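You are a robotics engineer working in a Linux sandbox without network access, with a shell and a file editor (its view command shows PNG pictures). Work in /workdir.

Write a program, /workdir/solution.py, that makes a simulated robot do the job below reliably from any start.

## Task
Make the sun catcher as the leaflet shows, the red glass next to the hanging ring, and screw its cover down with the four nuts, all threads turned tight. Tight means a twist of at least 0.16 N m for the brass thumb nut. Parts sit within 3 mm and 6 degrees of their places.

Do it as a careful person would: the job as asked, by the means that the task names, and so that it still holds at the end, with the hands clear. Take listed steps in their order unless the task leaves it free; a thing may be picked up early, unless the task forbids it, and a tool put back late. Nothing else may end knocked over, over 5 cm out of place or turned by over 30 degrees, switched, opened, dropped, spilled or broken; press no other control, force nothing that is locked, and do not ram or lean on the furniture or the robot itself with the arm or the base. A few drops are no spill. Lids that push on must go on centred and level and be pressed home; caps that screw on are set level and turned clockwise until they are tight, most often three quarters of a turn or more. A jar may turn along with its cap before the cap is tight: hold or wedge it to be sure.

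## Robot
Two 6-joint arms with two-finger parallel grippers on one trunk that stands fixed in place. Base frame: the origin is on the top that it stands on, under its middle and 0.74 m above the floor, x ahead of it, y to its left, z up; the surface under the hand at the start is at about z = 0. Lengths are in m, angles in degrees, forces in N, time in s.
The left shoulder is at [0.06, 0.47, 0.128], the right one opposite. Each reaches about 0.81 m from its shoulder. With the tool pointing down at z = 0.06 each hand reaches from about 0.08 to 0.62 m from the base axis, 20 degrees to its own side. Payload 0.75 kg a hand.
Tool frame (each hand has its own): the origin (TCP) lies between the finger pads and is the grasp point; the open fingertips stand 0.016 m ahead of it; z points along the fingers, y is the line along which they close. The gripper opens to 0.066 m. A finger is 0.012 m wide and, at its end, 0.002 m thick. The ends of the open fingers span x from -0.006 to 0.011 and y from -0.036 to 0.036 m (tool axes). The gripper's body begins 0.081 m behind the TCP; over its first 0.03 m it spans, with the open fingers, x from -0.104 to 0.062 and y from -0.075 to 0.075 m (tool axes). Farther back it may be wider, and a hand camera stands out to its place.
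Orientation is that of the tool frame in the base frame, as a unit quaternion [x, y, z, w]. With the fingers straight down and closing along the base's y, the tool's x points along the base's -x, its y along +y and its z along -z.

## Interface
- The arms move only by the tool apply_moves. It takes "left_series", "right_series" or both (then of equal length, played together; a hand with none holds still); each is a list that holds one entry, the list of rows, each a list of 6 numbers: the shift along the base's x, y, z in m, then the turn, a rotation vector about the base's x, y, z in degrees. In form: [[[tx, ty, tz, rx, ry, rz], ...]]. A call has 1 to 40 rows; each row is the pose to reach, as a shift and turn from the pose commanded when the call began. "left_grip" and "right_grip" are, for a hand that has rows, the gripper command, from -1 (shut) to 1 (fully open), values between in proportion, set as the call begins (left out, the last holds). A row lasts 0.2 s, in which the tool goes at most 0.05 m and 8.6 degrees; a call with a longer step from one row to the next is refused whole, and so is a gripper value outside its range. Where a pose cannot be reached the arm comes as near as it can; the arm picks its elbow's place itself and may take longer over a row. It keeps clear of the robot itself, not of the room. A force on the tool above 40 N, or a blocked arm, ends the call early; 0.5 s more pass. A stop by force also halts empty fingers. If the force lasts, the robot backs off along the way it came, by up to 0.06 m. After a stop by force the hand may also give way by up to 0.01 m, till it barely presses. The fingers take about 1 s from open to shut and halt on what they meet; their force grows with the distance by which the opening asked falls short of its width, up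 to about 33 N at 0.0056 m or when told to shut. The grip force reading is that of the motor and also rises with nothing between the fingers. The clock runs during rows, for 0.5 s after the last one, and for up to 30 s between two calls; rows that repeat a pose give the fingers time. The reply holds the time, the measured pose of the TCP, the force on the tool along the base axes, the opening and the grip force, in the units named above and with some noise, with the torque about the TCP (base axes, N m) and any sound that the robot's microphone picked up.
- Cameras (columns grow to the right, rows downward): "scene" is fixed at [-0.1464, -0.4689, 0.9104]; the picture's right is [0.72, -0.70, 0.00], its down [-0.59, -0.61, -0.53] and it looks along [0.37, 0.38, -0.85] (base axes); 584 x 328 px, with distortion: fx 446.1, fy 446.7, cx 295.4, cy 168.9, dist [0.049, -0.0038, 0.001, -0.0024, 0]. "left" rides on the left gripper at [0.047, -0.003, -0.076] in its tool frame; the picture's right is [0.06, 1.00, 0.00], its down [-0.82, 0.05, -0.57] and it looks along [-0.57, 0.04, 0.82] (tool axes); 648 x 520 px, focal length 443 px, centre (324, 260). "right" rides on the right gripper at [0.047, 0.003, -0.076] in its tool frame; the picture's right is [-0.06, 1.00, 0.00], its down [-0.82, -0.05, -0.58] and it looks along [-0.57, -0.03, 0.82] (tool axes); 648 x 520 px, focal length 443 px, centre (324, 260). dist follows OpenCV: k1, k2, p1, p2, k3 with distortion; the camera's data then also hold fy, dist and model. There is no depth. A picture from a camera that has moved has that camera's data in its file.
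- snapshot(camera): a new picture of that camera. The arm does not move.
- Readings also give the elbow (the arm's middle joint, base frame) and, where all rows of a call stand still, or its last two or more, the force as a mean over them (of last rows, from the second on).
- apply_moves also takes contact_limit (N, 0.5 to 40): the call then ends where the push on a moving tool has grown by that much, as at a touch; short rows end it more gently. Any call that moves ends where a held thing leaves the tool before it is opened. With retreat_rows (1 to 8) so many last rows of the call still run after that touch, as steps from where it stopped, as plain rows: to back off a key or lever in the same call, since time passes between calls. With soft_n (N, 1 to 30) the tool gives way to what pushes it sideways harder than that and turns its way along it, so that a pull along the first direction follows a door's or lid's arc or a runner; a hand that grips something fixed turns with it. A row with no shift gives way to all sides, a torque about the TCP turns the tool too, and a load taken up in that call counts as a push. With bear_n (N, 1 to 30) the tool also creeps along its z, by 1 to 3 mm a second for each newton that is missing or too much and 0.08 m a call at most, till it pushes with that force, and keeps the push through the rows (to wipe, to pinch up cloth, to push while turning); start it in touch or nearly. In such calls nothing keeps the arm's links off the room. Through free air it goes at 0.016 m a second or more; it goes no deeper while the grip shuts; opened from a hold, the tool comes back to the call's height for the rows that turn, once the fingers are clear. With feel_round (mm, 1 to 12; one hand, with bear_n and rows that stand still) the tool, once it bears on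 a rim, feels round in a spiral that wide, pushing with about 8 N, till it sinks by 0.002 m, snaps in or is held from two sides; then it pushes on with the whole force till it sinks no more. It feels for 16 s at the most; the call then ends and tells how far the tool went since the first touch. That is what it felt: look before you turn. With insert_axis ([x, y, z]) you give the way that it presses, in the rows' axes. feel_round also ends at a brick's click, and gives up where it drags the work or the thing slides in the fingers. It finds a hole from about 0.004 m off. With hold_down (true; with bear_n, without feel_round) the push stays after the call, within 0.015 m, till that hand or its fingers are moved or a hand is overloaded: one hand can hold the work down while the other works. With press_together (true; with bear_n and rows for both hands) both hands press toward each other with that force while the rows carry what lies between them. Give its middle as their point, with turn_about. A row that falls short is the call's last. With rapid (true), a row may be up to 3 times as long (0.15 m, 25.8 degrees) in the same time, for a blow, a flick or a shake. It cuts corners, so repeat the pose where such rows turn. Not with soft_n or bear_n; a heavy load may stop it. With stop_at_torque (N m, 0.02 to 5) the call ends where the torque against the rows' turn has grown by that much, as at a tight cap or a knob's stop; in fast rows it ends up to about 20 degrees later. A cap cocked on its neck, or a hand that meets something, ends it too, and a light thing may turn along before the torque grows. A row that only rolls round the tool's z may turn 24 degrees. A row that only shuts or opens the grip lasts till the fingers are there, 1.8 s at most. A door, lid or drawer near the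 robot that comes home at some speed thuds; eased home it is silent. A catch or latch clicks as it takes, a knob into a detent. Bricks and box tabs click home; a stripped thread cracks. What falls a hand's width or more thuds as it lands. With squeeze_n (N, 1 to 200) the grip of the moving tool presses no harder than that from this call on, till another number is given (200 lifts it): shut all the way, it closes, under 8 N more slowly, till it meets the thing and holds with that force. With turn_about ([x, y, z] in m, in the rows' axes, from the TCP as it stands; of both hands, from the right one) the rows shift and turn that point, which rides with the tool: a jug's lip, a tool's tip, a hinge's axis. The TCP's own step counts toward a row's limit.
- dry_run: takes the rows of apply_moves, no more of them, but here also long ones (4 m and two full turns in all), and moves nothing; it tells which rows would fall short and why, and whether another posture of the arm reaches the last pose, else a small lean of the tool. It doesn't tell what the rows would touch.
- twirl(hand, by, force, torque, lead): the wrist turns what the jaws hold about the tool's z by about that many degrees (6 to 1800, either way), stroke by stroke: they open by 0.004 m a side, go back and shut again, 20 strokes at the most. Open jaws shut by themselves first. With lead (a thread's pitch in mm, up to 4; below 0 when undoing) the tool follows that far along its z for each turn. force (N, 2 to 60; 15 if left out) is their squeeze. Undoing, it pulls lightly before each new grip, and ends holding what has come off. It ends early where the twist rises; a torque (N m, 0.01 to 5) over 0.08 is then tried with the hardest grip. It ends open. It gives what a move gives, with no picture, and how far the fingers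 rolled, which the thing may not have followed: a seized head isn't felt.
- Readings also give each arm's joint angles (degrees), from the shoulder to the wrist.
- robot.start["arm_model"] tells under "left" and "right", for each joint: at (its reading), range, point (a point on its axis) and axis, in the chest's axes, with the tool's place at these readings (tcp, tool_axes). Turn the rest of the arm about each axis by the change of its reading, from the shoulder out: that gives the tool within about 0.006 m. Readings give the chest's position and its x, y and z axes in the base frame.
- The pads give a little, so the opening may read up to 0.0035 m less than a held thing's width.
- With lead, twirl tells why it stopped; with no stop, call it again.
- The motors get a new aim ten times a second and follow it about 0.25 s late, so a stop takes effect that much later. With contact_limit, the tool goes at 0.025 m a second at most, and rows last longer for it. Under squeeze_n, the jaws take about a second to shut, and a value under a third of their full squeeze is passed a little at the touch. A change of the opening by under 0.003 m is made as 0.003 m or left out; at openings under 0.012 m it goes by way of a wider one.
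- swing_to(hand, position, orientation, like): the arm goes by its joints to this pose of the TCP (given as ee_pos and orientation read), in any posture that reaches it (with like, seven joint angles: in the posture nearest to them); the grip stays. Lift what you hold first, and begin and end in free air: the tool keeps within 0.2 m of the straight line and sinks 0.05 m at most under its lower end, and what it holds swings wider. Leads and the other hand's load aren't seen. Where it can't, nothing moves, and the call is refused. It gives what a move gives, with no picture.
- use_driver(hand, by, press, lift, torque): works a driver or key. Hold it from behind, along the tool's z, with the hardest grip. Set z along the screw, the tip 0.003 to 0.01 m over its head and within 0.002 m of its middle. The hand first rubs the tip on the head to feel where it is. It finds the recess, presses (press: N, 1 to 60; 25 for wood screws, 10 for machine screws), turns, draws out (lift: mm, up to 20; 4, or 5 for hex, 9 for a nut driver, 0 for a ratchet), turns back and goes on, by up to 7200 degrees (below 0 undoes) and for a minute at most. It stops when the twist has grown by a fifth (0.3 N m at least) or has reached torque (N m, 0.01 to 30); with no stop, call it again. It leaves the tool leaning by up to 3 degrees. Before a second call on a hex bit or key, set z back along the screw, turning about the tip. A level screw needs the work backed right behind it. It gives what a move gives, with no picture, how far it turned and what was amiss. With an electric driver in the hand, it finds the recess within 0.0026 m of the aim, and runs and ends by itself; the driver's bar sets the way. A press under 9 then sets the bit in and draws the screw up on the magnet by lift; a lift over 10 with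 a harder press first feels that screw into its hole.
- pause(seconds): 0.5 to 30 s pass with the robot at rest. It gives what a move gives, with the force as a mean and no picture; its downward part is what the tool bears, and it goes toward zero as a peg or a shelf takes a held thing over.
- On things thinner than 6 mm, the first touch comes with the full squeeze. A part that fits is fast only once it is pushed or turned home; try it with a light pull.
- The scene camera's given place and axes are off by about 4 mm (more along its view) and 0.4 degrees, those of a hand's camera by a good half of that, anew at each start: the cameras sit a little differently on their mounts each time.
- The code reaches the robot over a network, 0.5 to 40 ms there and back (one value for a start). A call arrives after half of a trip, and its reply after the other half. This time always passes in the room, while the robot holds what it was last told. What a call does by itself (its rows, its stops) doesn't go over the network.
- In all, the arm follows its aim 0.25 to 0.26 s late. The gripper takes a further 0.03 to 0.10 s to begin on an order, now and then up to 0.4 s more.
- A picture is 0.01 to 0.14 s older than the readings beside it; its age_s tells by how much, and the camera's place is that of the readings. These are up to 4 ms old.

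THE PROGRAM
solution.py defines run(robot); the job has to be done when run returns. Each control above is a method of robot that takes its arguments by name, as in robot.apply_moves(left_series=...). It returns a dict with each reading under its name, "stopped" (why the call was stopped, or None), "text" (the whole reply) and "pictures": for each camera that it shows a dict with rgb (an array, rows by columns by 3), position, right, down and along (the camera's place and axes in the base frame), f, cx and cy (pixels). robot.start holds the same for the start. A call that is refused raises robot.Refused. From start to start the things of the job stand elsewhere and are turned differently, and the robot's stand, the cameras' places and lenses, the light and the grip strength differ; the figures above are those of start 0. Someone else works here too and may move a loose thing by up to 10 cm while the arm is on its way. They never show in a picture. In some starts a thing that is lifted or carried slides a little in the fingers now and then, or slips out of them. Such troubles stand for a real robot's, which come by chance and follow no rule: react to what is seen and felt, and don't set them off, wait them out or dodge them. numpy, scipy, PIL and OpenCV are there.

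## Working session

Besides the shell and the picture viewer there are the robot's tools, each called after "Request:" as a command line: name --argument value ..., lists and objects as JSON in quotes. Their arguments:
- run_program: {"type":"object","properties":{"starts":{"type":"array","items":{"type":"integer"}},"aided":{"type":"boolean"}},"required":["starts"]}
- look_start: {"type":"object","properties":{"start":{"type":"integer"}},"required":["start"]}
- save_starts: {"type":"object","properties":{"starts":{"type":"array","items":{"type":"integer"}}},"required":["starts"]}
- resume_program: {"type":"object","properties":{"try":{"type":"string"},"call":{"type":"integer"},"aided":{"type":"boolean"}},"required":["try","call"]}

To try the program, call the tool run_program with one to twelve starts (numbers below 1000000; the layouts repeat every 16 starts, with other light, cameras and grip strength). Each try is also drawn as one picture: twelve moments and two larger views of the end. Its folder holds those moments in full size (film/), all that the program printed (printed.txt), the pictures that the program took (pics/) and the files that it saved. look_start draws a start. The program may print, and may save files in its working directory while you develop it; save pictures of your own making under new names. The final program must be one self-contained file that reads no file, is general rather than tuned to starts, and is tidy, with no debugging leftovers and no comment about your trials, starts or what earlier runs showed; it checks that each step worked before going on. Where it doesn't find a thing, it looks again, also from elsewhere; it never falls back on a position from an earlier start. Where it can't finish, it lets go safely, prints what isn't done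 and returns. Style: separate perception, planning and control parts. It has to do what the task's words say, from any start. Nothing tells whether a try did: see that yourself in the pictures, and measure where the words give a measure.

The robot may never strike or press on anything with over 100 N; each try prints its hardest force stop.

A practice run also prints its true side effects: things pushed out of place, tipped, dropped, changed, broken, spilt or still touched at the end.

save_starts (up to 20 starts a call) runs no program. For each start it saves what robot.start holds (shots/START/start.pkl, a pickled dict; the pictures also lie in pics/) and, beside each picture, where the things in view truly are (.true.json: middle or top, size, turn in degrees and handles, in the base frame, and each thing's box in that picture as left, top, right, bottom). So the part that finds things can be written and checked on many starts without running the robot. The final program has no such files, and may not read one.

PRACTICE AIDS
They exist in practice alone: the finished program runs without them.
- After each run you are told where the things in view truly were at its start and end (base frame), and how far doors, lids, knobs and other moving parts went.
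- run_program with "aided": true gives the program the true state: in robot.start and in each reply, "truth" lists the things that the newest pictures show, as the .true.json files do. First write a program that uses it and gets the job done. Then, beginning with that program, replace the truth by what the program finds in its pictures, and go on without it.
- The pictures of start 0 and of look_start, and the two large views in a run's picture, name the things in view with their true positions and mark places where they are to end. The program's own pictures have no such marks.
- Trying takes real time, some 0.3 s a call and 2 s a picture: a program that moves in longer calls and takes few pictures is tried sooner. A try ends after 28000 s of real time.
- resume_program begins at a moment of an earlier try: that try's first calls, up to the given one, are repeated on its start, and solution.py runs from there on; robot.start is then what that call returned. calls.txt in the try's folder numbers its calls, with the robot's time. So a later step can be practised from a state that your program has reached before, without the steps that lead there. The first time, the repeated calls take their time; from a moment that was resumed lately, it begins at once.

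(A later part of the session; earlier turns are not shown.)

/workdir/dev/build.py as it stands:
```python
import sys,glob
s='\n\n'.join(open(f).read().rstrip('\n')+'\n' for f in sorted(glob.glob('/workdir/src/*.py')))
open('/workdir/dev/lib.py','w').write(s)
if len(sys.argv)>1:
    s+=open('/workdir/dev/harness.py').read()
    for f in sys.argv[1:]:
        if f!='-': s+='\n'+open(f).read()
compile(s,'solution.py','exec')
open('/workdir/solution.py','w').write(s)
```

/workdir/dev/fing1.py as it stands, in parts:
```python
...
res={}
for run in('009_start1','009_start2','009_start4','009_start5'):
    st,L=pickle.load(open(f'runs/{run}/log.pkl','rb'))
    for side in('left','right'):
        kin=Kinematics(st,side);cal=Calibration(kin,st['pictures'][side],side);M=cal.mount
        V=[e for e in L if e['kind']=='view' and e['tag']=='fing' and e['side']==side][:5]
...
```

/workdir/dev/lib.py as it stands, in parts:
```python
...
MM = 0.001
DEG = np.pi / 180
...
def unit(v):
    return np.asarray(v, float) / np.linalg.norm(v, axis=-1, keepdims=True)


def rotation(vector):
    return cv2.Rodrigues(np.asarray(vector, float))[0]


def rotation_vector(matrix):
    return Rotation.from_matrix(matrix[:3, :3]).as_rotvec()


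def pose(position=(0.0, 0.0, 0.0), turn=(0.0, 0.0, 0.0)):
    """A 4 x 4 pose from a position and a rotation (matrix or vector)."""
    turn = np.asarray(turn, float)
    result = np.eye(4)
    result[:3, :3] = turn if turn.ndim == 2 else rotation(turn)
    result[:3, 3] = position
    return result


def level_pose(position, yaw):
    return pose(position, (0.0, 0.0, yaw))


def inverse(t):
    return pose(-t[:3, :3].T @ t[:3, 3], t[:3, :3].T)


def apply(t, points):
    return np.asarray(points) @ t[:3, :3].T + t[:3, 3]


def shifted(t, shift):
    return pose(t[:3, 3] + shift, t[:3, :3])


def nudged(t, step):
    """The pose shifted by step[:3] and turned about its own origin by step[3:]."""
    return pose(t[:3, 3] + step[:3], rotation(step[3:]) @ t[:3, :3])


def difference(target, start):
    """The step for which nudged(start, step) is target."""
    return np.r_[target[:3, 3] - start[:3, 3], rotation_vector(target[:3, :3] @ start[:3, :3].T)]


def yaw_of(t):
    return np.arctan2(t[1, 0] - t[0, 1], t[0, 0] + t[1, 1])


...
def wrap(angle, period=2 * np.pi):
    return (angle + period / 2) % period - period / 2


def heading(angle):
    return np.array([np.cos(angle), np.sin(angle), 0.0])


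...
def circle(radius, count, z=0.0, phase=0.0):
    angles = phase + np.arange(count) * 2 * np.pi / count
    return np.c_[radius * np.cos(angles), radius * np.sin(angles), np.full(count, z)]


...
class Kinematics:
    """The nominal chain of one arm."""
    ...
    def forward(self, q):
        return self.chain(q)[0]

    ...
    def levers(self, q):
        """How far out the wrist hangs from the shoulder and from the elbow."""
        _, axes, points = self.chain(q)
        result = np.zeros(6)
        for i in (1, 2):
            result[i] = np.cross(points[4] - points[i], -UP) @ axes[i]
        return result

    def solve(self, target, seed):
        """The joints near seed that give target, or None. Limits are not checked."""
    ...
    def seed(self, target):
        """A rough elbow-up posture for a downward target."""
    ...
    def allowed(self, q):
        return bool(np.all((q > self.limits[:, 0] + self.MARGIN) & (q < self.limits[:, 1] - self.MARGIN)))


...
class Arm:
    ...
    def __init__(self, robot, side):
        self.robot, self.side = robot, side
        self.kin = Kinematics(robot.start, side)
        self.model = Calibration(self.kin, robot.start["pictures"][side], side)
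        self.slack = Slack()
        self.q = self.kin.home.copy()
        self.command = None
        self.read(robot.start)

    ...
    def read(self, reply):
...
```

```bash
cd /workdir; cat > src/20_shapes.py <<'E'
# ======================================================================
# The shapes and colours of the parts
# ======================================================================

FULL_OPENING = 0.066
FINGER_TIP = 16 * MM  # ahead of the TCP

PLATE_RADIUS = 95 * MM
FRAME_TOP = 12 * MM
POCKET_FLOOR = 3 * MM
STUD_CIRCLE, STUD_RADIUS, STUD_TOP = 82 * MM, 3 * MM, 40 * MM
RING_CIRCLE, RING_RADIUS = 105 * MM, 11 * MM
COVER_THICKNESS, COVER_STORED_TOP, COVER_HOLE_RADIUS = 6 * MM, 26 * MM, 3.6 * MM
GLASS_HEIGHT, GLASS_BEVEL = 18 * MM, 1.3 * MM
WEDGE_INNER, WEDGE_OUTER, SUN_APOTHEM = 34 * MM, 69 * MM, 21 * MM
WEDGE_MIDDLE = (WEDGE_INNER + WEDGE_OUTER) / 2
NUT_RADIUS, NUT_HEIGHT = 11.5 * MM, 13 * MM
EIGHTH = np.pi / 4


def ramp(x):
    return np.clip(x + 0.5, 0.0, 1.0)


@dataclass(frozen=True)
class Paint:
    """A range of hues (degrees) and of saturations."""

    hues: tuple
    saturations: tuple
    darkest: float = 0.12
    shaded_walls: bool = False

    def likeness(self, hsv):
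        middle, half = np.mean(self.hues), np.ptp(self.hues) / 2
        hue = ramp((half - np.abs(wrap(hsv[..., 0] - middle, 360))) / (2 + 0.2 * half))
        saturation = ramp((hsv[..., 1] - self.saturations[0]) / 0.1) * ramp((self.saturations[1] - hsv[..., 1]) / 0.08)
        return hue * saturation * ramp((hsv[..., 2] - self.darkest) / 0.06)


PAINTS = {
    "red": Paint((-14, 10), (0.5, 1.1)),
    "orange": Paint((11, 25), (0.72, 1.1), 0.3),
    "amber": Paint((34, 54), (0.65, 1.1), 0.3),
    "green": Paint((90, 135), (0.42, 1.1)),
    "blue": Paint((208, 245), (0.45, 1.1)),
    "brass": Paint((29, 56), (0.55, 1.1)),
    "wood": Paint((17, 34), (0.5, 0.92), shaded_walls=True),
}


def octagon(apothem, z=0.0, phase=0.0):
    return circle(apothem / np.cos(EIGHTH / 2), 8, z, phase)


def trapezoid(inner, outer, half_spoke, z=0.0):
    """One eighth of the ring between two radii, along x, less half a spoke on either side."""
    near, far = np.array([inner, outer]) * np.tan(EIGHTH / 2) - half_spoke / np.cos(EIGHTH / 2)
    return np.array([[inner, -near, z], [outer, -far, z], [outer, far, z], [inner, near, z]])


def sides(polygon):
    return np.stack([polygon, np.roll(polygon, -1, axis=0)], axis=1)


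class Plate:
    """The top face of a fretted disc. Its x axis runs along a spoke."""

    paint = PAINTS["wood"]

    def __init__(self, apothem, inner, outer, half_spoke):
        window = trapezoid(inner, outer, half_spoke)
        self.windows = [octagon(apothem)] + [apply(level_pose((0, 0, 0), (k + 0.5) * EIGHTH), window) for k in range(8)]
        self.rim = circle(PLATE_RADIUS, 120)
        self.all_edges = np.concatenate([sides(self.rim)] + [sides(w[::-1]) for w in self.windows])

    def edges(self, eye):
        """The edges to look for from eye, each with the part on its left."""
        return self.all_edges


class Solid:
    """A convex part, known by its silhouette. Its origin is its middle."""

    def __init__(self, paint, corners, height):
        self.paint, self.corners, self.height = paint, corners, height

    def edges(self, eye):
        axes = rotation_toward(eye)
        rays = (self.corners - eye) @ axes
        hull = cv2.convexHull((rays[:, :2] / -rays[:, 2:] * 1000).astype(np.float32), returnPoints=False)
        return sides(self.corners[hull.ravel()])


def glass(colour):
    """The sun or a wedge. The x axis runs square to two parallel faces, outward for a wedge."""
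    top = GLASS_HEIGHT / 2
    rings = []
    for z, inset in ((-top, 0.0), (top - GLASS_BEVEL, 0.0), (top, GLASS_BEVEL)):
        if colour == "amber":
            rings.append(octagon(SUN_APOTHEM - inset, z, EIGHTH / 2))
        else:
            rings.append(trapezoid(WEDGE_INNER + inset, WEDGE_OUTER - inset, 6 * MM + inset, z) - [WEDGE_MIDDLE, 0, 0])
    return Solid(PAINTS[colour], np.concatenate(rings), GLASS_HEIGHT)


FRAME = Plate(21.6 * MM, 33.4 * MM, 69.6 * MM, 5.4 * MM)
COVER = Plate(18.6 * MM, 36.4 * MM, 66.6 * MM, 8.4 * MM)
NUT = Solid(PAINTS["brass"], np.concatenate([circle(NUT_RADIUS, 32, s * NUT_HEIGHT / 2) for s in (-1, 1)]), NUT_HEIGHT)
SOLIDS = {colour: glass(colour) for colour in ("amber", "red", "orange", "green", "blue")} | {"brass": NUT}


def finger_corners(opening, side):
    """Corners of one finger's hull in the tool frame; side is 1 or -1."""
    corners = np.array([[6, 0, 16], [6, 2, 16], [-6, 0, 16], [-6, 2, 16],
                        [17, 27, -40], [-26, 5.8, -40], [26, 5.8, -40], [-26, 27, -40]]) * MM
    return (corners + [0, opening / 2, 0]) * [1, side, 1]
E
python - <<'E'
s=open('/workdir/src/10_geometry.py').read()
s=s.replace('''def pose(position=''','''def rotation_toward(axis):
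    """The least turn that brings the z axis to this direction."""
    axis = unit(axis)
    normal = np.array([-axis[1], axis[0], 0.0])
    return rotation(normal * np.arctan2(np.linalg.norm(normal), axis[2]) / max(np.linalg.norm(normal), 1e-12))


def pose(position=''',1)
open('/workdir/src/10_geometry.py','w').write(s)
E
cat > src/30_perception.py <<'E'
# ======================================================================
# Perception: the hand cameras and what they show
# ======================================================================


def picture_pose(picture):
    axes = np.c_[picture["right"], picture["down"], picture["along"]]
    return pose(picture["position"], Rotation.from_matrix(axes).as_matrix())


def to_hsv(rgb):
    return cv2.cvtColor(np.clip(rgb, 0, 255).astype(np.float32) / 255, cv2.COLOR_RGB2HSV)


def sample(image, pixels, interpolation=cv2.INTER_LINEAR, outside=0):
    grid = np.asarray(pixels, np.float32).reshape(-1, pixels.shape[-2], 2)
    values = cv2.remap(image, grid, None, interpolation, borderMode=cv2.BORDER_CONSTANT, borderValue=outside)
    return values.reshape(pixels.shape[:-1] + image.shape[2:])


class Calibration:
    """An arm's true tool and camera poses for its joint readings.

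    The values are six joint offsets, the give of shoulder and elbow under the arm's
    weight, and the camera's shift and turn on its mount.
    """

    MOUNTS = {"left": (0.047, -0.0028, -0.0757), "right": (0.047, 0.0028, -0.0757)}
    SPREAD = np.r_[[3 * DEG] * 6, [1 * DEG] * 2, [5 * MM] * 3, [1.5 * DEG] * 3]
    NOISE = np.r_[[0.3 * MM] * 3, [0.08 * DEG] * 3]

    def __init__(self, kin, picture, side):
        self.kin = kin
        camera = picture_pose(picture)
        self.mount = pose(self.MOUNTS[side], (inverse(kin.tool) @ camera)[:3, :3])
        self.bias = camera[:3, 3] - (kin.tool @ self.mount)[:3, 3]
        self.values = np.zeros(14)
        self.fitted = False

    def errors(self, q, values=None):
        values = self.values if values is None else values
        return values[:6] + np.r_[0, values[6:8], 0, 0, 0] * self.kin.levers(q)

    def tool(self, q, values=None):
        return self.kin.forward(q + self.errors(q, values))

    def lens(self, values=None):
        values = self.values if values is None else values
        return nudged(self.mount, values[8:14])

    def joints_of_picture(self, picture, seed):
        q = self.kin.solve(shifted(picture_pose(picture), -self.bias) @ inverse(self.mount), seed)
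        return seed if q is None else q

    def posture(self, target, near):
        """The joint readings at which the tool truly is at target, or None."""
        close = np.abs(difference(target, self.kin.forward(near))) < [0.08] * 3 + [0.6] * 3
        q = self.kin.solve(target, near if close.all() else self.kin.seed(target))
        if q is None:
            return None
        q[5] = wrap(q[5])
        q -= self.errors(q - self.errors(q))
        return q if self.kin.allowed(q) else None

    def fit(self, sightings):
        """Fit the values to (joints, the frame's pose in the camera) pairs; return the frame and the misses."""
        first = self.tool(sightings[0][0]) @ self.lens() @ sightings[0][1]

        def frame(x):
            return level_pose((x[14], x[15], FRAME_TOP), x[16])

        def misses(x):
            rows = []
            for q, seen in sightings:
                camera = frame(x) @ inverse(seen)
                step = difference(self.tool(q, x), camera @ inverse(self.lens(x)))
                rows.append(step / self.NOISE)
            return np.array(rows)

        start = np.r_[self.values, first[:2, 3], yaw_of(first)]
        scale = np.r_[self.SPREAD, 0.01, 0.01, 0.05]
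        x = least_squares(lambda x: np.r_[misses(x).ravel(), x[:14] / self.SPREAD], start,
                          x_scale=scale, loss="soft_l1", f_scale=2.0).x
        self.values, self.fitted = x[:14], True
        return frame(x), np.linalg.norm(misses(x), axis=1)


class View:
    """One picture of a hand camera."""

    def __init__(self, picture, model, q, opening):
        self.rgb = picture["rgb"].astype(np.float32)
        self.focal, self.centre = picture["f"], np.array([picture["cx"], picture["cy"]])
        self.model, self.q, self.opening = model, q, opening
        self.update()

    def update(self):
        """Take up the arm's newest calibration."""
        self.tool = self.model.tool(self.q)
        self.camera = self.tool @ self.model.lens()
        self.to_camera = inverse(self.camera)
        self.eye = self.camera[:3, 3]
        self.fingers = np.zeros(self.rgb.shape[:2], np.uint8)
        for side in (-1, 1):
            self.fill(self.fingers, apply(self.tool, finger_corners(self.opening, side)), 5 if self.model.fitted else 25)

    @cached_property
    def hsv(self):
        return to_hsv(cv2.GaussianBlur(self.rgb, (0, 0), 1.0))

    def project(self, points):
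        seen = apply(self.to_camera, points)
        return seen[..., :2] / np.maximum(seen[..., 2:], 0.01) * self.focal + self.centre

    def rays(self, pixels):
        flat = (np.asarray(pixels, float) - self.centre) / self.focal
        return unit(np.concatenate([flat, np.ones_like(flat[..., :1])], axis=-1)) @ self.camera[:3, :3].T

    def on_level(self, pixels, z):
        rays = self.rays(pixels)
        return self.eye + rays * (z - self.eye[2]) / np.minimum(rays[..., 2:], -0.05)

    def fill(self, mask, corners, margin):
        hull = cv2.convexHull(np.clip(self.project(corners), -3000, 3000).round().astype(np.int32))
        cv2.fillConvexPoly(mask, hull, 1)
        cv2.polylines(mask, [hull], True, 1, 2 * margin)

    def hidden(self, occluders=()):
        """The mask of what the fingers and these convex things cover."""
        mask = self.fingers.copy()
        for corners in occluders:
            self.fill(mask, corners, 3)
        return mask

    def outline(self, shape, place, spacing=4.0):
        """Points on the shape's edges in its own axes, their pixels and outward normals."""
        edges = shape.edges(apply(inverse(place), self.eye))
        ends = self.project(apply(place, edges))
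        runs = ends[:, 1] - ends[:, 0]
        lengths = np.linalg.norm(runs, axis=1) + 1e-9
        totals = np.cumsum(np.minimum(lengths, 400))
        marks = np.arange(spacing / 2, totals[-1], spacing)
        index = np.searchsorted(totals, marks)
        share = 1 - (totals[index] - marks) / np.minimum(lengths, 400)[index]
        points = edges[index, 0] + share[:, None] * (edges[index, 1] - edges[index, 0])
        normals = (runs / lengths[:, None])[index][:, ::-1] * [-1, 1]
        return points, self.project(apply(place, points)), normals

    def find_edges(self, paint, pixels, normals, reach, hidden):
        """Along each normal, where the paint ends (nan where it is not seen to)."""
        offsets = np.arange(-reach - 3, reach + 3.01, 0.5)
        line = pixels[:, None] + normals[:, None] * offsets[:, None]
        along = normals[:, None, ::-1] * [1, -1]
        profile = sum(sample(self.rgb, line + k * along, cv2.INTER_CUBIC) for k in (-1.3, 0, 1.3)) / 3
        hsv = to_hsv(profile)
        likeness = paint.likeness(hsv)
        if paint.shaded_walls:
            likeness *= hsv[..., 2] / 0.5
        clear = sample(hidden, line, cv2.INTER_NEAREST, 1) == 0
        step = np.linalg.norm(profile[:, 8:-4] - profile[:, 4:-8], axis=2)
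        fall = (likeness[:, :-12] - likeness[:, 12:]) * clear[:, :-12] * clear[:, 12:]
        peak = (step >= np.roll(step, 1, axis=1)) & (step >= np.roll(step, -1, axis=1))
        peak[:, [0, -1]] = False
        offsets = offsets[6:-6]
        evidence = np.sqrt(step) * fall * peak * (step > 10) * (fall > 0.15) * (1 - 0.4 * (offsets / reach) ** 2)
        rows, best = np.arange(len(pixels)), np.clip(evidence.argmax(axis=1), 1, len(offsets) - 2)
        before, at, after = (step[rows, best + k] for k in (-1, 0, 1))
        found = offsets[best] + 0.25 * (before - after) / np.minimum(before - 2 * at + after, -1e-3)
        return np.where(evidence[rows, best] > 0, found, np.nan)


@dataclass
class Fit:
    """A pose, its covariance in its own axes, and how much of the outline is in sight and was found."""

    place: np.ndarray
    covariance: np.ndarray
    in_sight: float
    support: float
    count: int

    @property
    def position(self):
        return self.place[:3, 3]


def own_step(place, step):
    return place @ pose(step[:3], step[3:])


def fit_pose(shape, views, guess, spread, reaches, occluders=(), prior=None):
    """Fit a pose to the shape's edges in the views. spread is the prior's, in the shape's own axes."""
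    prior = guess if prior is None else prior
    masks = [view.hidden(occluders) for view in views]
    place, slips = guess, np.zeros((len(views), 3))
    size = 6 + slips.size
    stiffness = np.r_[1 / np.asarray(spread) ** 2, np.full(slips.size, 1 / (0.4 * MM if len(views) > 1 else 1e-6) ** 2)]
    for reach in reaches:
        marks, total, visible = [], 0, 0
        for view, mask, slip in zip(views, masks, slips):
            points, pixels, normals = view.outline(shape, shifted(place, slip), 4.0 if reach < 6 else 7.0)
            free = sample(mask, pixels[None], cv2.INTER_NEAREST, 1)[0] == 0
            total, visible = total + len(points), visible + free.sum()
            points, pixels, normals = points[free], pixels[free], normals[free]
            offsets = view.find_edges(shape.paint, pixels, normals, reach, mask) if free.any() else np.empty(0)
            found = np.isfinite(offsets)
            marks.append((points[found], (pixels + normals * offsets[:, None])[found], normals[found]))
        for _ in range(3):
            away = inverse(prior) @ place
            matrix = np.diag(stiffness)
            gradient = stiffness * np.r_[away[:3, 3], rotation_vector(away), slips.ravel()]
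            inliers = 0
            for i, (view, (points, targets, normals)) in enumerate(zip(views, marks)):
                to_camera = view.to_camera @ shifted(place, slips[i])
                seen = apply(to_camera, points)
                flat = seen[:, :2] / seen[:, 2:]
                misses = ((flat * view.focal + view.centre - targets) * normals).sum(axis=1)
                pull = np.c_[normals, -(normals * flat).sum(axis=1)] * view.focal / seen[:, 2:]
                own = pull @ to_camera[:3, :3]
                jacobian = np.zeros((len(points), size))
                jacobian[:, :6] = np.c_[own, np.cross(points, own)]
                jacobian[:, 6 + 3 * i:9 + 3 * i] = pull @ view.to_camera[:3, :3]
                noise = max(0.6, reach / 4)
                weights = 1 / (noise ** 2 + misses ** 2)
                matrix += jacobian.T @ (jacobian * weights[:, None])
                gradient += jacobian.T @ (weights * misses)
                inliers += (np.abs(misses) < 1.0).sum()
            step = -np.linalg.solve(matrix, gradient)
            place, slips = own_step(place, step[:6]), slips + step[6:].reshape(-1, 3)
    return Fit(place, np.linalg.inv(matrix)[:6, :6], visible / max(total, 1), inliers / max(visible, 1), int(inliers))


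def top_view(view, image, middle, half, cell, z):
    """The image as seen from straight above, with rows along y and columns along x; 0 where hidden."""
    steps = np.arange(-half, half + 1) * cell
    x, y = np.meshgrid(middle[0] + steps, middle[1] + steps)
    pixels = view.project(np.stack([x, y, np.full_like(x, z)], axis=-1))
    return sample(image * (1 - view.fingers), pixels)


def locate_plate(plate, view, near, z, half_range):
    """Rough poses of a plate within half_range of near, the best first. Their yaw holds to an eighth turn."""
    cell, size = 2.5 * MM, 44
    half = size + int(half_range / cell)
    wood = top_view(view, 2 * plate.paint.likeness(view.hsv).astype(np.float32) - 1, near, half, cell, z)
    found = []
    for scale, yaw in itertools.product((0.92, 1.0, 1.08), np.arange(10) * EIGHTH / 10):
        template = np.zeros((2 * size + 1,) * 2, np.float32)
        for polygon, value in [(plate.rim * 1.07, -1), (plate.rim, 1)] + [(w, -1) for w in plate.windows]:
            corners = apply(level_pose((0, 0, 0), yaw), polygon)[:, :2] * scale / cell + size
            cv2.fillPoly(template, [np.round(corners * 16).astype(np.int32)], value, shift=4)
        _, score, _, cell_at = cv2.minMaxLoc(cv2.matchTemplate(wood, template, cv2.TM_CCORR) / np.abs(template).sum())
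        middle = np.r_[near[:2] + (np.array(cell_at) + size - half) * cell, z]
        found.append((score, level_pose(view.eye + (middle - view.eye) / scale, yaw)))
    return [place for score, place in sorted(found, key=lambda f: -f[0])[:3] if score > 0.15]


FREE = np.r_[[20 * MM] * 3, [8 * DEG] * 3]
LEVEL = np.r_[20 * MM, 20 * MM, 0.5 * MM, 0.2 * DEG, 0.2 * DEG, 10 * DEG]


def find_plate(plate, view, near, z, half_range, occluders=()):
    """The plate's pose from one view, or None."""
    fits = [fit_pose(plate, [view], guess, FREE, (14, 9, 5, 3, 2), occluders)
            for guess in locate_plate(plate, view, np.asarray(near, float), z, half_range)]
    best = max(fits, key=lambda fit: fit.count, default=None)
    return best if best and best.support > 0.5 and best.count > 100 else None
E
cat > dev/data.py <<'E'
import sys;sys.path.insert(0,'/workdir/dev')
from lib import *
import pickle,time
np.set_printoptions(linewidth=200,suppress=True,precision=2)
U=np.array([1e3]*3+[1/DEG]*3)
class Run:
    def __init__(s,name):
        s.name=name;s.st,s.log=pickle.load(open(f'/workdir/runs/{name}/log.pkl','rb'))
        s.kin={a:Kinematics(s.st,a) for a in('left','right')}
        s.cal={a:Calibration(s.kin[a],s.st['pictures'][a],a) for a in s.kin}
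        s.entries=[e for e in s.log if e['kind']=='view']
        s.truth={}
        for e in s.entries:
            for t in e['truth'] or []: s.truth[(t['name'],tuple(t['centre']))]=t
    def view(s,e,logged=False):
        p=dict(e['picture']);p['rgb']=cv2.imread(f"/workdir/runs/{s.name}/pics/{p['file']}")[...,::-1]
        c=s.cal[e['side']]
        if logged:
            import copy;c=copy.copy(c);c.values=e['values'];c.fitted=bool(np.any(e['values']))
        v=View(p,c,e['q'],e['opening']);v.file=p['file'];v.entry=e;return v
    def views(s,side=None,tag=None,logged=False): return [s.view(e,logged) for e in s.entries if side in(None,e['side']) and tag in(None,e['tag'])]
    def byfile(s,n): return [s.view(e,True) for e in s.entries if int(e['picture']['file'].split('_')[0])==n][0]
    def things(s,word): return [t for k,t in s.truth.items() if word in k[0]]
def draw(view,items,sc=2,mask=True,crop=None):
    im=cv2.resize(view.rgb[...,::-1].astype(np.uint8),None,fx=sc,fy=sc,interpolation=cv2.INTER_CUBIC)
    P=lambda X:np.round(((view.project(X)+.5)*sc-.5)*16).clip(-1e6,1e6).astype(np.int32)
    for shape,place in items:
        E=shape.edges(apply(inverse(place),view.eye)) if hasattr(shape,'edges') else shape
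        cv2.polylines(im,list(P(apply(place,E))),False,(255,255,0),1,cv2.LINE_AA,4)
    if mask:
        cs,_=cv2.findContours(view.fingers,cv2.RETR_LIST,cv2.CHAIN_APPROX_SIMPLE)
        cv2.polylines(im,[(c*sc).astype(np.int32) for c in cs],True,(255,0,255),1)
    if crop is not None:
        (u,v),r=crop;im=cv2.getRectSubPix(im,(int(2*r*sc),int(2*r*sc)),(float(u*sc),float(v*sc)))
    cv2.putText(im,view.file[:-4],(4,14),0,.45,(255,0,255),1)
    return im
def montage(path,ims,cols):
    h=max(i.shape[0] for i in ims);w=max(i.shape[1] for i in ims);rows=-(-len(ims)//cols);c=np.zeros((rows*h,cols*w,3),np.uint8)
    for k,i in enumerate(ims): c[k//cols*h:k//cols*h+i.shape[0],k%cols*w:k%cols*w+i.shape[1]]=i
    cv2.imwrite(path,c)
SETS=['008_start3','009_start1','009_start2','009_start4','009_start5']
E
cat > dev/cal2.py <<'E'
from data import *
out={}
for name in SETS:
    R=Run(name);F=R.things('frame')[0]
    for side in('right','left'):
        S=[];t=time.time();ims=[]
        for v in R.views(side,'cal'):
            f=find_plate(FRAME,v,F['centre'],FRAME_TOP,.06)
            if f is None: print('miss',v.file);continue
            k=np.round((F['yaw']*DEG-yaw_of(f.place))/EIGHTH);T=f.place@level_pose((0,0,0),k*EIGHTH)
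            S.append((v.q,v.to_camera@T));ims.append(draw(v,[(FRAME,T)],.8));print('%.2f/%.2f/%d'%(f.in_sight,f.support,f.count),end=' ')
        c=R.cal[side];fr,m=c.fit(S)
        print('\n',name,side,'t%.1f'%(time.time()-t),'frame',fr[:2,3]*1e3,F['centre'][:2],'%.1f'%(yaw_of(fr)/DEG),F['yaw'],'miss',m,'\n   ',c.values[:8]/DEG,c.values[8:]*U)
        out[name,side]=(c.values,S,fr)
montage('/workdir/dev/a.png',ims,3)
pickle.dump(out,open('/workdir/dev/cal2.pkl','wb'))
E
python dev/build.py && cd dev && python cal2.py
```

```text
0.85/0.98/689 0.61/0.98/768 0.58/0.98/733 0.56/0.96/760 0.95/0.95/470 0.95/0.97/544 0.74/0.98/763 
 008_start3 right t1.4 frame [310.95   6.23] [0.296, 0.014] 74.4 75.0 miss [3.6  2.11 3.82 1.54 0.61 1.9  0.74] 
    [ 0.01  0.12 -0.08 -2.52  0.57  0.8  -0.12 -0.25] [ 1.63 -0.05 -1.06 -0.13 -0.19  0.21]
0.83/0.99/684 0.58/0.97/732 0.61/0.97/719 0.57/0.97/755 0.93/0.97/463 0.94/0.99/541 0.73/0.96/737 
 008_start3 left t1.6 frame [318.92  20.97] [0.296, 0.014] 76.6 75.0 miss [1.35 1.02 1.96 1.06 2.49 2.46 1.39] 
    [-0.03  0.34 -0.45 -4.18 -0.16  4.23 -0.19  0.25] [ 1.05 -3.24 -4.81 -0.11 -0.11 -0.66]
0.65/0.98/762 0.53/0.96/702 0.54/0.97/731 0.95/0.95/456 0.90/0.98/513 0.76/0.96/757 
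 009_start1 right t1.3 frame [355.38  30.44] [0.355, 0.02] 96.2 95.0 miss [0.88 0.63 1.11 1.69 1.69 0.36] 
    [-0.   -0.08 -0.07  3.8  -0.02 -3.14  0.07 -0.16] [-0.34 -1.44 -0.91  0.13 -0.08 -0.6 ]
0.86/0.98/693 0.56/0.97/746 0.66/0.98/756 0.54/0.98/732 0.95/0.97/464 0.93/0.98/533 0.75/0.97/737 
 009_start1 left t1.3 frame [364.57  18.36] [0.355, 0.02] 94.7 95.0 miss [1.25 1.1  0.75 1.26 2.63 1.92 0.71] 
    [ 0.01 -0.24 -0.29  1.14 -0.06 -2.32  0.14 -0.16] [ 4.13  0.45  2.   -0.02 -0.16  0.5 ]
0.87/0.99/695 0.52/0.98/719 0.67/0.97/769 0.54/0.98/730 0.94/0.96/467 0.92/0.99/529 0.70/0.99/743 
 009_start2 right t1.1 frame [280.81  28.3 ] [0.299, 0.024] -100.5 -101.0 miss [2.19 1.1  1.96 1.73 2.26 3.71 1.38] 
    [ 0.2  -0.14 -0.16  0.26  1.75 -0.52 -0.08 -0.28] [ 3.48 -0.48 -0.89 -0.17 -0.18 -0.08]
0.80/0.99/690 0.63/0.96/743 0.52/0.96/711 0.45/0.96/660 0.93/0.96/481 0.90/0.97/533 0.73/0.98/766 
 009_start2 left t1.2 frame [293.34  31.37] [0.299, 0.024] -100.3 -101.0 miss [2.64 4.65 1.8  2.12 2.91 4.45 2.21] 
    [ 0.19  0.27 -0.21 -2.63  0.12 -0.83  0.08  0.13] [ 2.72  0.62 -0.17 -0.27  0.07  0.15]
0.55/0.99/735 0.59/0.98/763 0.48/0.97/711 0.92/0.96/473 0.95/0.97/554 0.75/0.99/786 
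 009_start4 right t1.3 frame [328.38  12.41] [0.341, 0.007] -94.1 -95.0 miss [0.51 0.57 0.57 1.   1.1  1.03] 
    [ 0.   -0.2   0.25  1.9  -0.98 -4.23 -0.02 -0.3 ] [-2.3   1.9   1.44  0.13  0.17 -1.07]
0.81/0.99/688 0.61/0.97/750 0.51/0.99/701 0.46/0.97/663 0.92/0.96/473 0.92/0.99/549 0.73/0.98/752 
 009_start4 left t1.2 frame [333.59  11.47] [0.341, 0.007] -94.2 -95.0 miss [1.46 0.51 1.15 1.39 1.14 1.18 1.15] 
    [-0.   -0.12 -0.01 -1.34  0.36  0.41  0.16 -0.32] [ 0.45  0.09 -3.16  0.02 -0.19 -0.11]
0.79/0.98/705 0.46/0.99/700 0.59/0.99/780 0.39/0.95/627 0.90/0.95/465 0.88/0.99/546 0.70/0.98/768 
 009_start5 right t1.4 frame [277.92   7.39] [0.279, 0.011] -95.6 -95.0 miss [1.27 0.69 0.61 2.32 1.76 1.27 1.71] 
    [-0.    0.33 -0.33 -2.6  -0.65  2.31 -0.13  0.18] [-3.69 -1.04  5.37 -0.09 -0.23  0.61]
0.83/0.99/699 0.61/0.98/761 0.55/0.99/734 0.48/0.98/700 0.92/0.97/475 0.94/0.98/555 0.75/0.98/773 
 009_start5 left t1.3 frame [270.72  12.65] [0.279, 0.011] -94.9 -95.0 miss [1.81 1.65 1.02 0.72 2.62 2.59 0.67] 
    [-0.    0.32 -0.35 -0.4   0.1  -0.28 -0.13 -0.12] [ 2.01 -3.36 -0.89  0.02 -0.13  0.3 ]
```

```bash
cd /workdir/dev; cat > cal3.py <<'E'
from data import *
import lib
D=pickle.load(open('cal2.pkl','rb'));Rs={n:Run(n) for n in SETS}
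for top in(.009,.010,.011,.012,.013,.014):
    lib.FRAME_TOP=top;tot=[]
    for (n,side),(v,S,fr) in D.items():
        c=Rs[n].cal[side];c.values=v.copy();fr,m=c.fit(S);tot.append((m**2).sum())
    print(top,np.sum(tot),np.array(tot))
lib.FRAME_TOP=.012
# stud triangulation, in the frame's own axes
E
python cal3.py
sed -i 's/M=cal.mount/cal.values=pickle.load(open("dev\/cal2.pkl","rb"))[run,side][0];M=cal.lens()/' fing1.py; cd ..; python dev/fing1.py
```

```text
0.009 269.07203876083537 [41.07 22.89  7.84 18.42 36.84 77.19  6.58 13.53 19.92 24.81]
0.01 256.0298663650413 [40.07 22.25  7.68 17.35 35.44 74.29  5.49 11.92 18.14 23.41]
0.011 246.06776141299144 [39.35 21.95  7.82 16.56 34.35 71.73  4.69 10.63 16.66 22.33]
0.012 239.17000465430664 [38.91 22.    8.24 16.05 33.58 69.5   4.17  9.65 15.48 21.59]
0.013 235.33156968538725 [38.76 22.4   8.95 15.81 33.13 67.62  3.93  8.98 14.59 21.17]
0.014 234.5535821336776 [38.88 23.15  9.95 15.86 32.99 66.06  3.98  8.61 14.   21.08]
('left', 'up', -1) [[9.5, 0.7, 20.3, 26.7], [5.4, 10.1, 30.3, -6.7], [9.5, 0.0, 18.4, 30.7], [9.4, 1.0, 19.7, 27.4]]
('left', 'low', -1) [[-1.2, 0.2, -21.3, 5.8], [-2.2, 0.1, -21.8, 5.7], [-1.3, -0.1, -21.7, 5.5], [-1.4, 0.1, -21.9, 5.7]]
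('left', 'up', 1) [[7.6, 3.7, 18.5, 29.2], [7.5, 5.1, 20.1, 25.8], [7.5, 4.9, 20.3, 24.7], [7.3, 6.1, 20.5, 23.7]]
('left', 'low', 1) [[-2.4, 0.2, -22.7, 5.8], [-2.2, 0.1, -22.8, 5.9], [-1.5, 0.0, -22.2, 6.0], [-1.6, -0.1, -22.3, 5.8]]
('right', 'up', -1) [[16.1, 5.1, 34.2, 2.1], [8.1, 3.4, 19.7, 26.9], [11.8, 0.7, 28.6, -5.6], [9.6, -1.1, 20.2, 26.4]]
('right', 'low', -1) [[-2.5, 0.2, -22.7, 5.7], [-2.6, 0.4, -22.9, 5.9], [-2.8, 0.4, -23.4, 5.7], [-1.2, 0.1, -21.7, 5.9]]
('right', 'up', 1) [[9.3, -0.4, 20.9, 23.9], [9.5, 0.9, 20.9, 25.3], [9.9, -1.1, 24.5, 12.7], [8.3, 2.9, 19.5, 27.4]]
('right', 'low', 1) [[-2.2, 0.7, -21.4, 6.1], [-2.9, 0.9, -22.3, 5.9], [-2.1, 0.9, -21.9, 6.4], [-3.3, 0.9, -22.6, 5.8]]
```

View /workdir/dev/a.png

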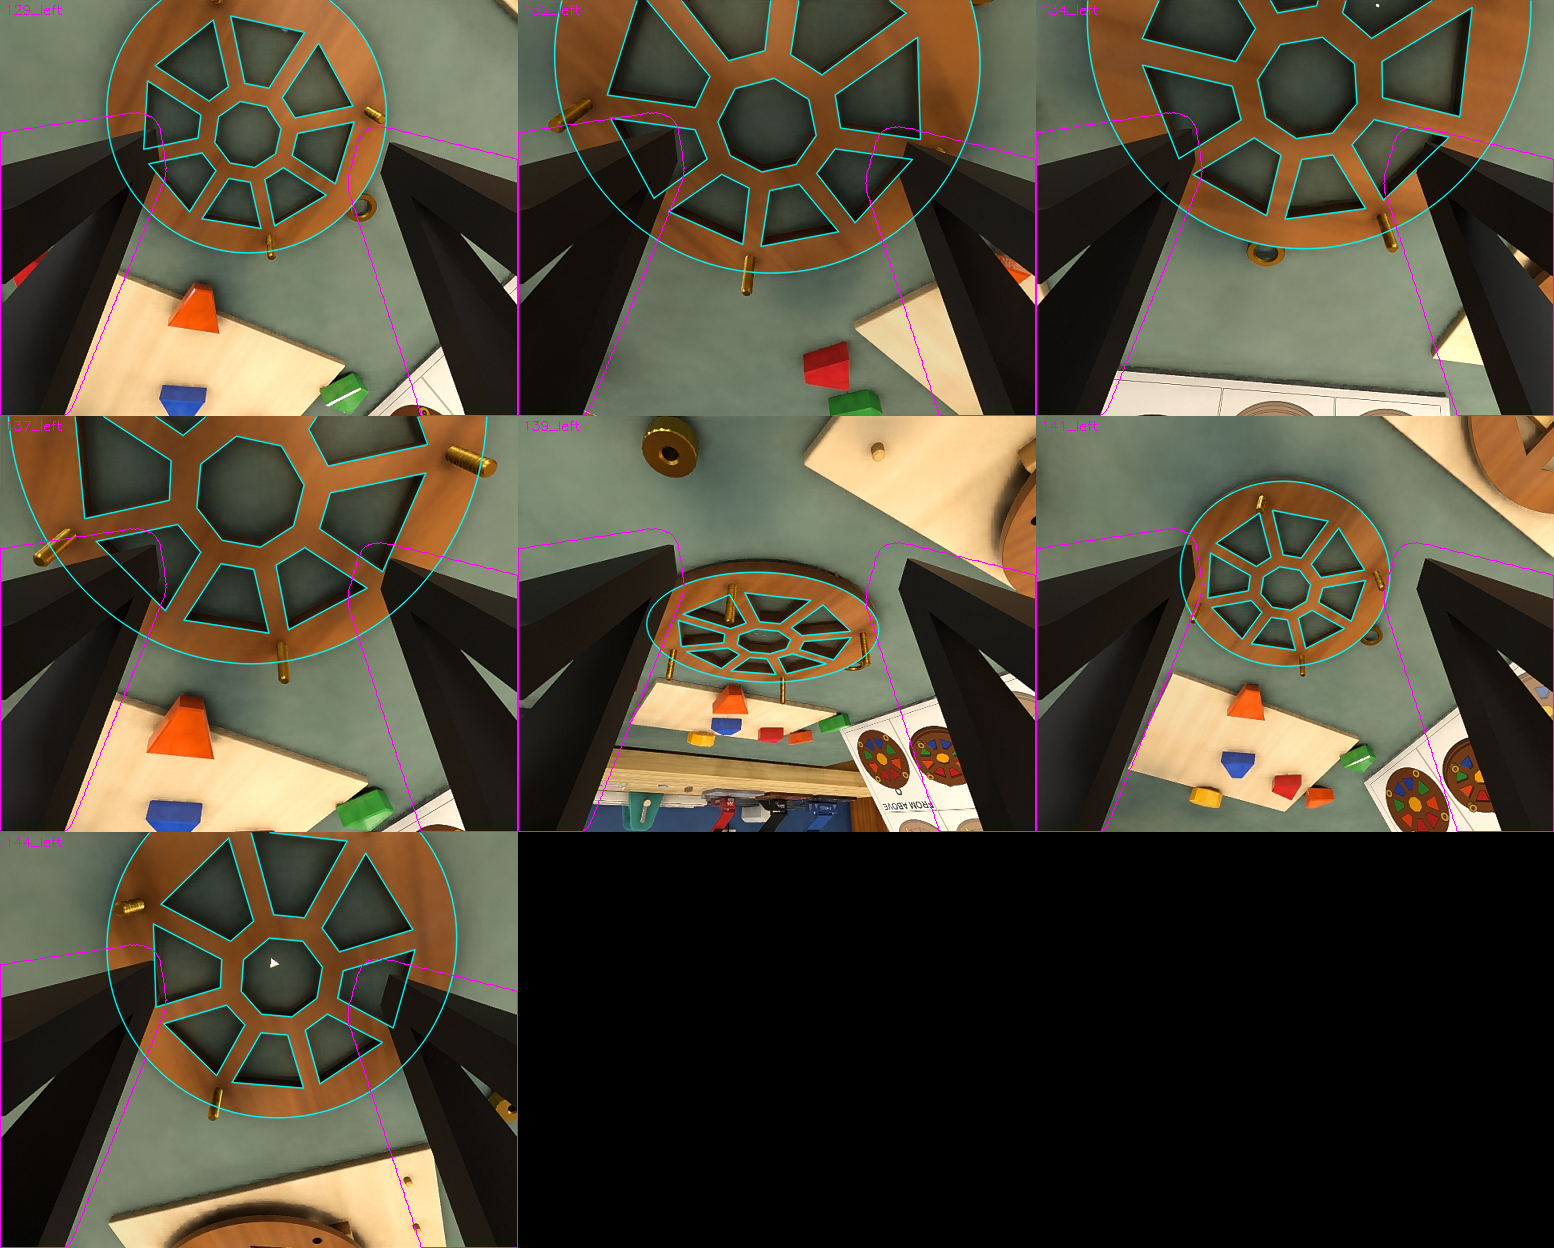

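```bash
cd /workdir/dev; cat > meas0.py <<'E'
from data import *
D=pickle.load(open('cal2.pkl','rb'))
ims=[]
for n,side in(('009_start5','left'),('009_start1','right')):
    R=Run(n);v_,S,fr=D[n,side];R.cal[side].values=v_;R.cal[side].fitted=True
    V=R.views(side,'cal')
    for v,(q,T) in list(zip(V,S))[1:]:
        T=v.camera@T
        for k in range(4):
            c=heading((2*k+1)*EIGHTH)*.082
            top=apply(T,c+[0,0,.028]);u=v.project(top);u0=v.project(apply(T,c+[0,0,.014]))
            if 30<u[0]<620 and 30<u[1]<490 and not v.fingers[int(u[1]),int(u[0])] and np.linalg.norm(top-v.eye)<.18:
                st=Solid(None,np.concatenate([circle(.003,24,z)+c for z in(0,.028)]),0)
                ims.append(draw(v,[(st,T),(sides(circle(.003,24,.028)+c),T)],4,False,(u0,40)))
montage('a.png',ims[:15],5)
ims=[]
for v,(q,T) in list(zip(V,S))[1:]:
    T=v.camera@T
    ims.append(draw(v,[(sides(w-[0,0,.009]),T) for w in FRAME.windows]+[(sides(FRAME.rim-[0,0,.012]),T)]+[(sides(circle(.011,30,-.009)+heading(k*np.pi/2)*.105),T) for k in range(4)],1.5,False))
montage('b.png',[ (255*(i/255)**.6).astype(np.uint8) for i in ims[1:5]],2)
E
python meas0.py
```

```text
(no output)
```

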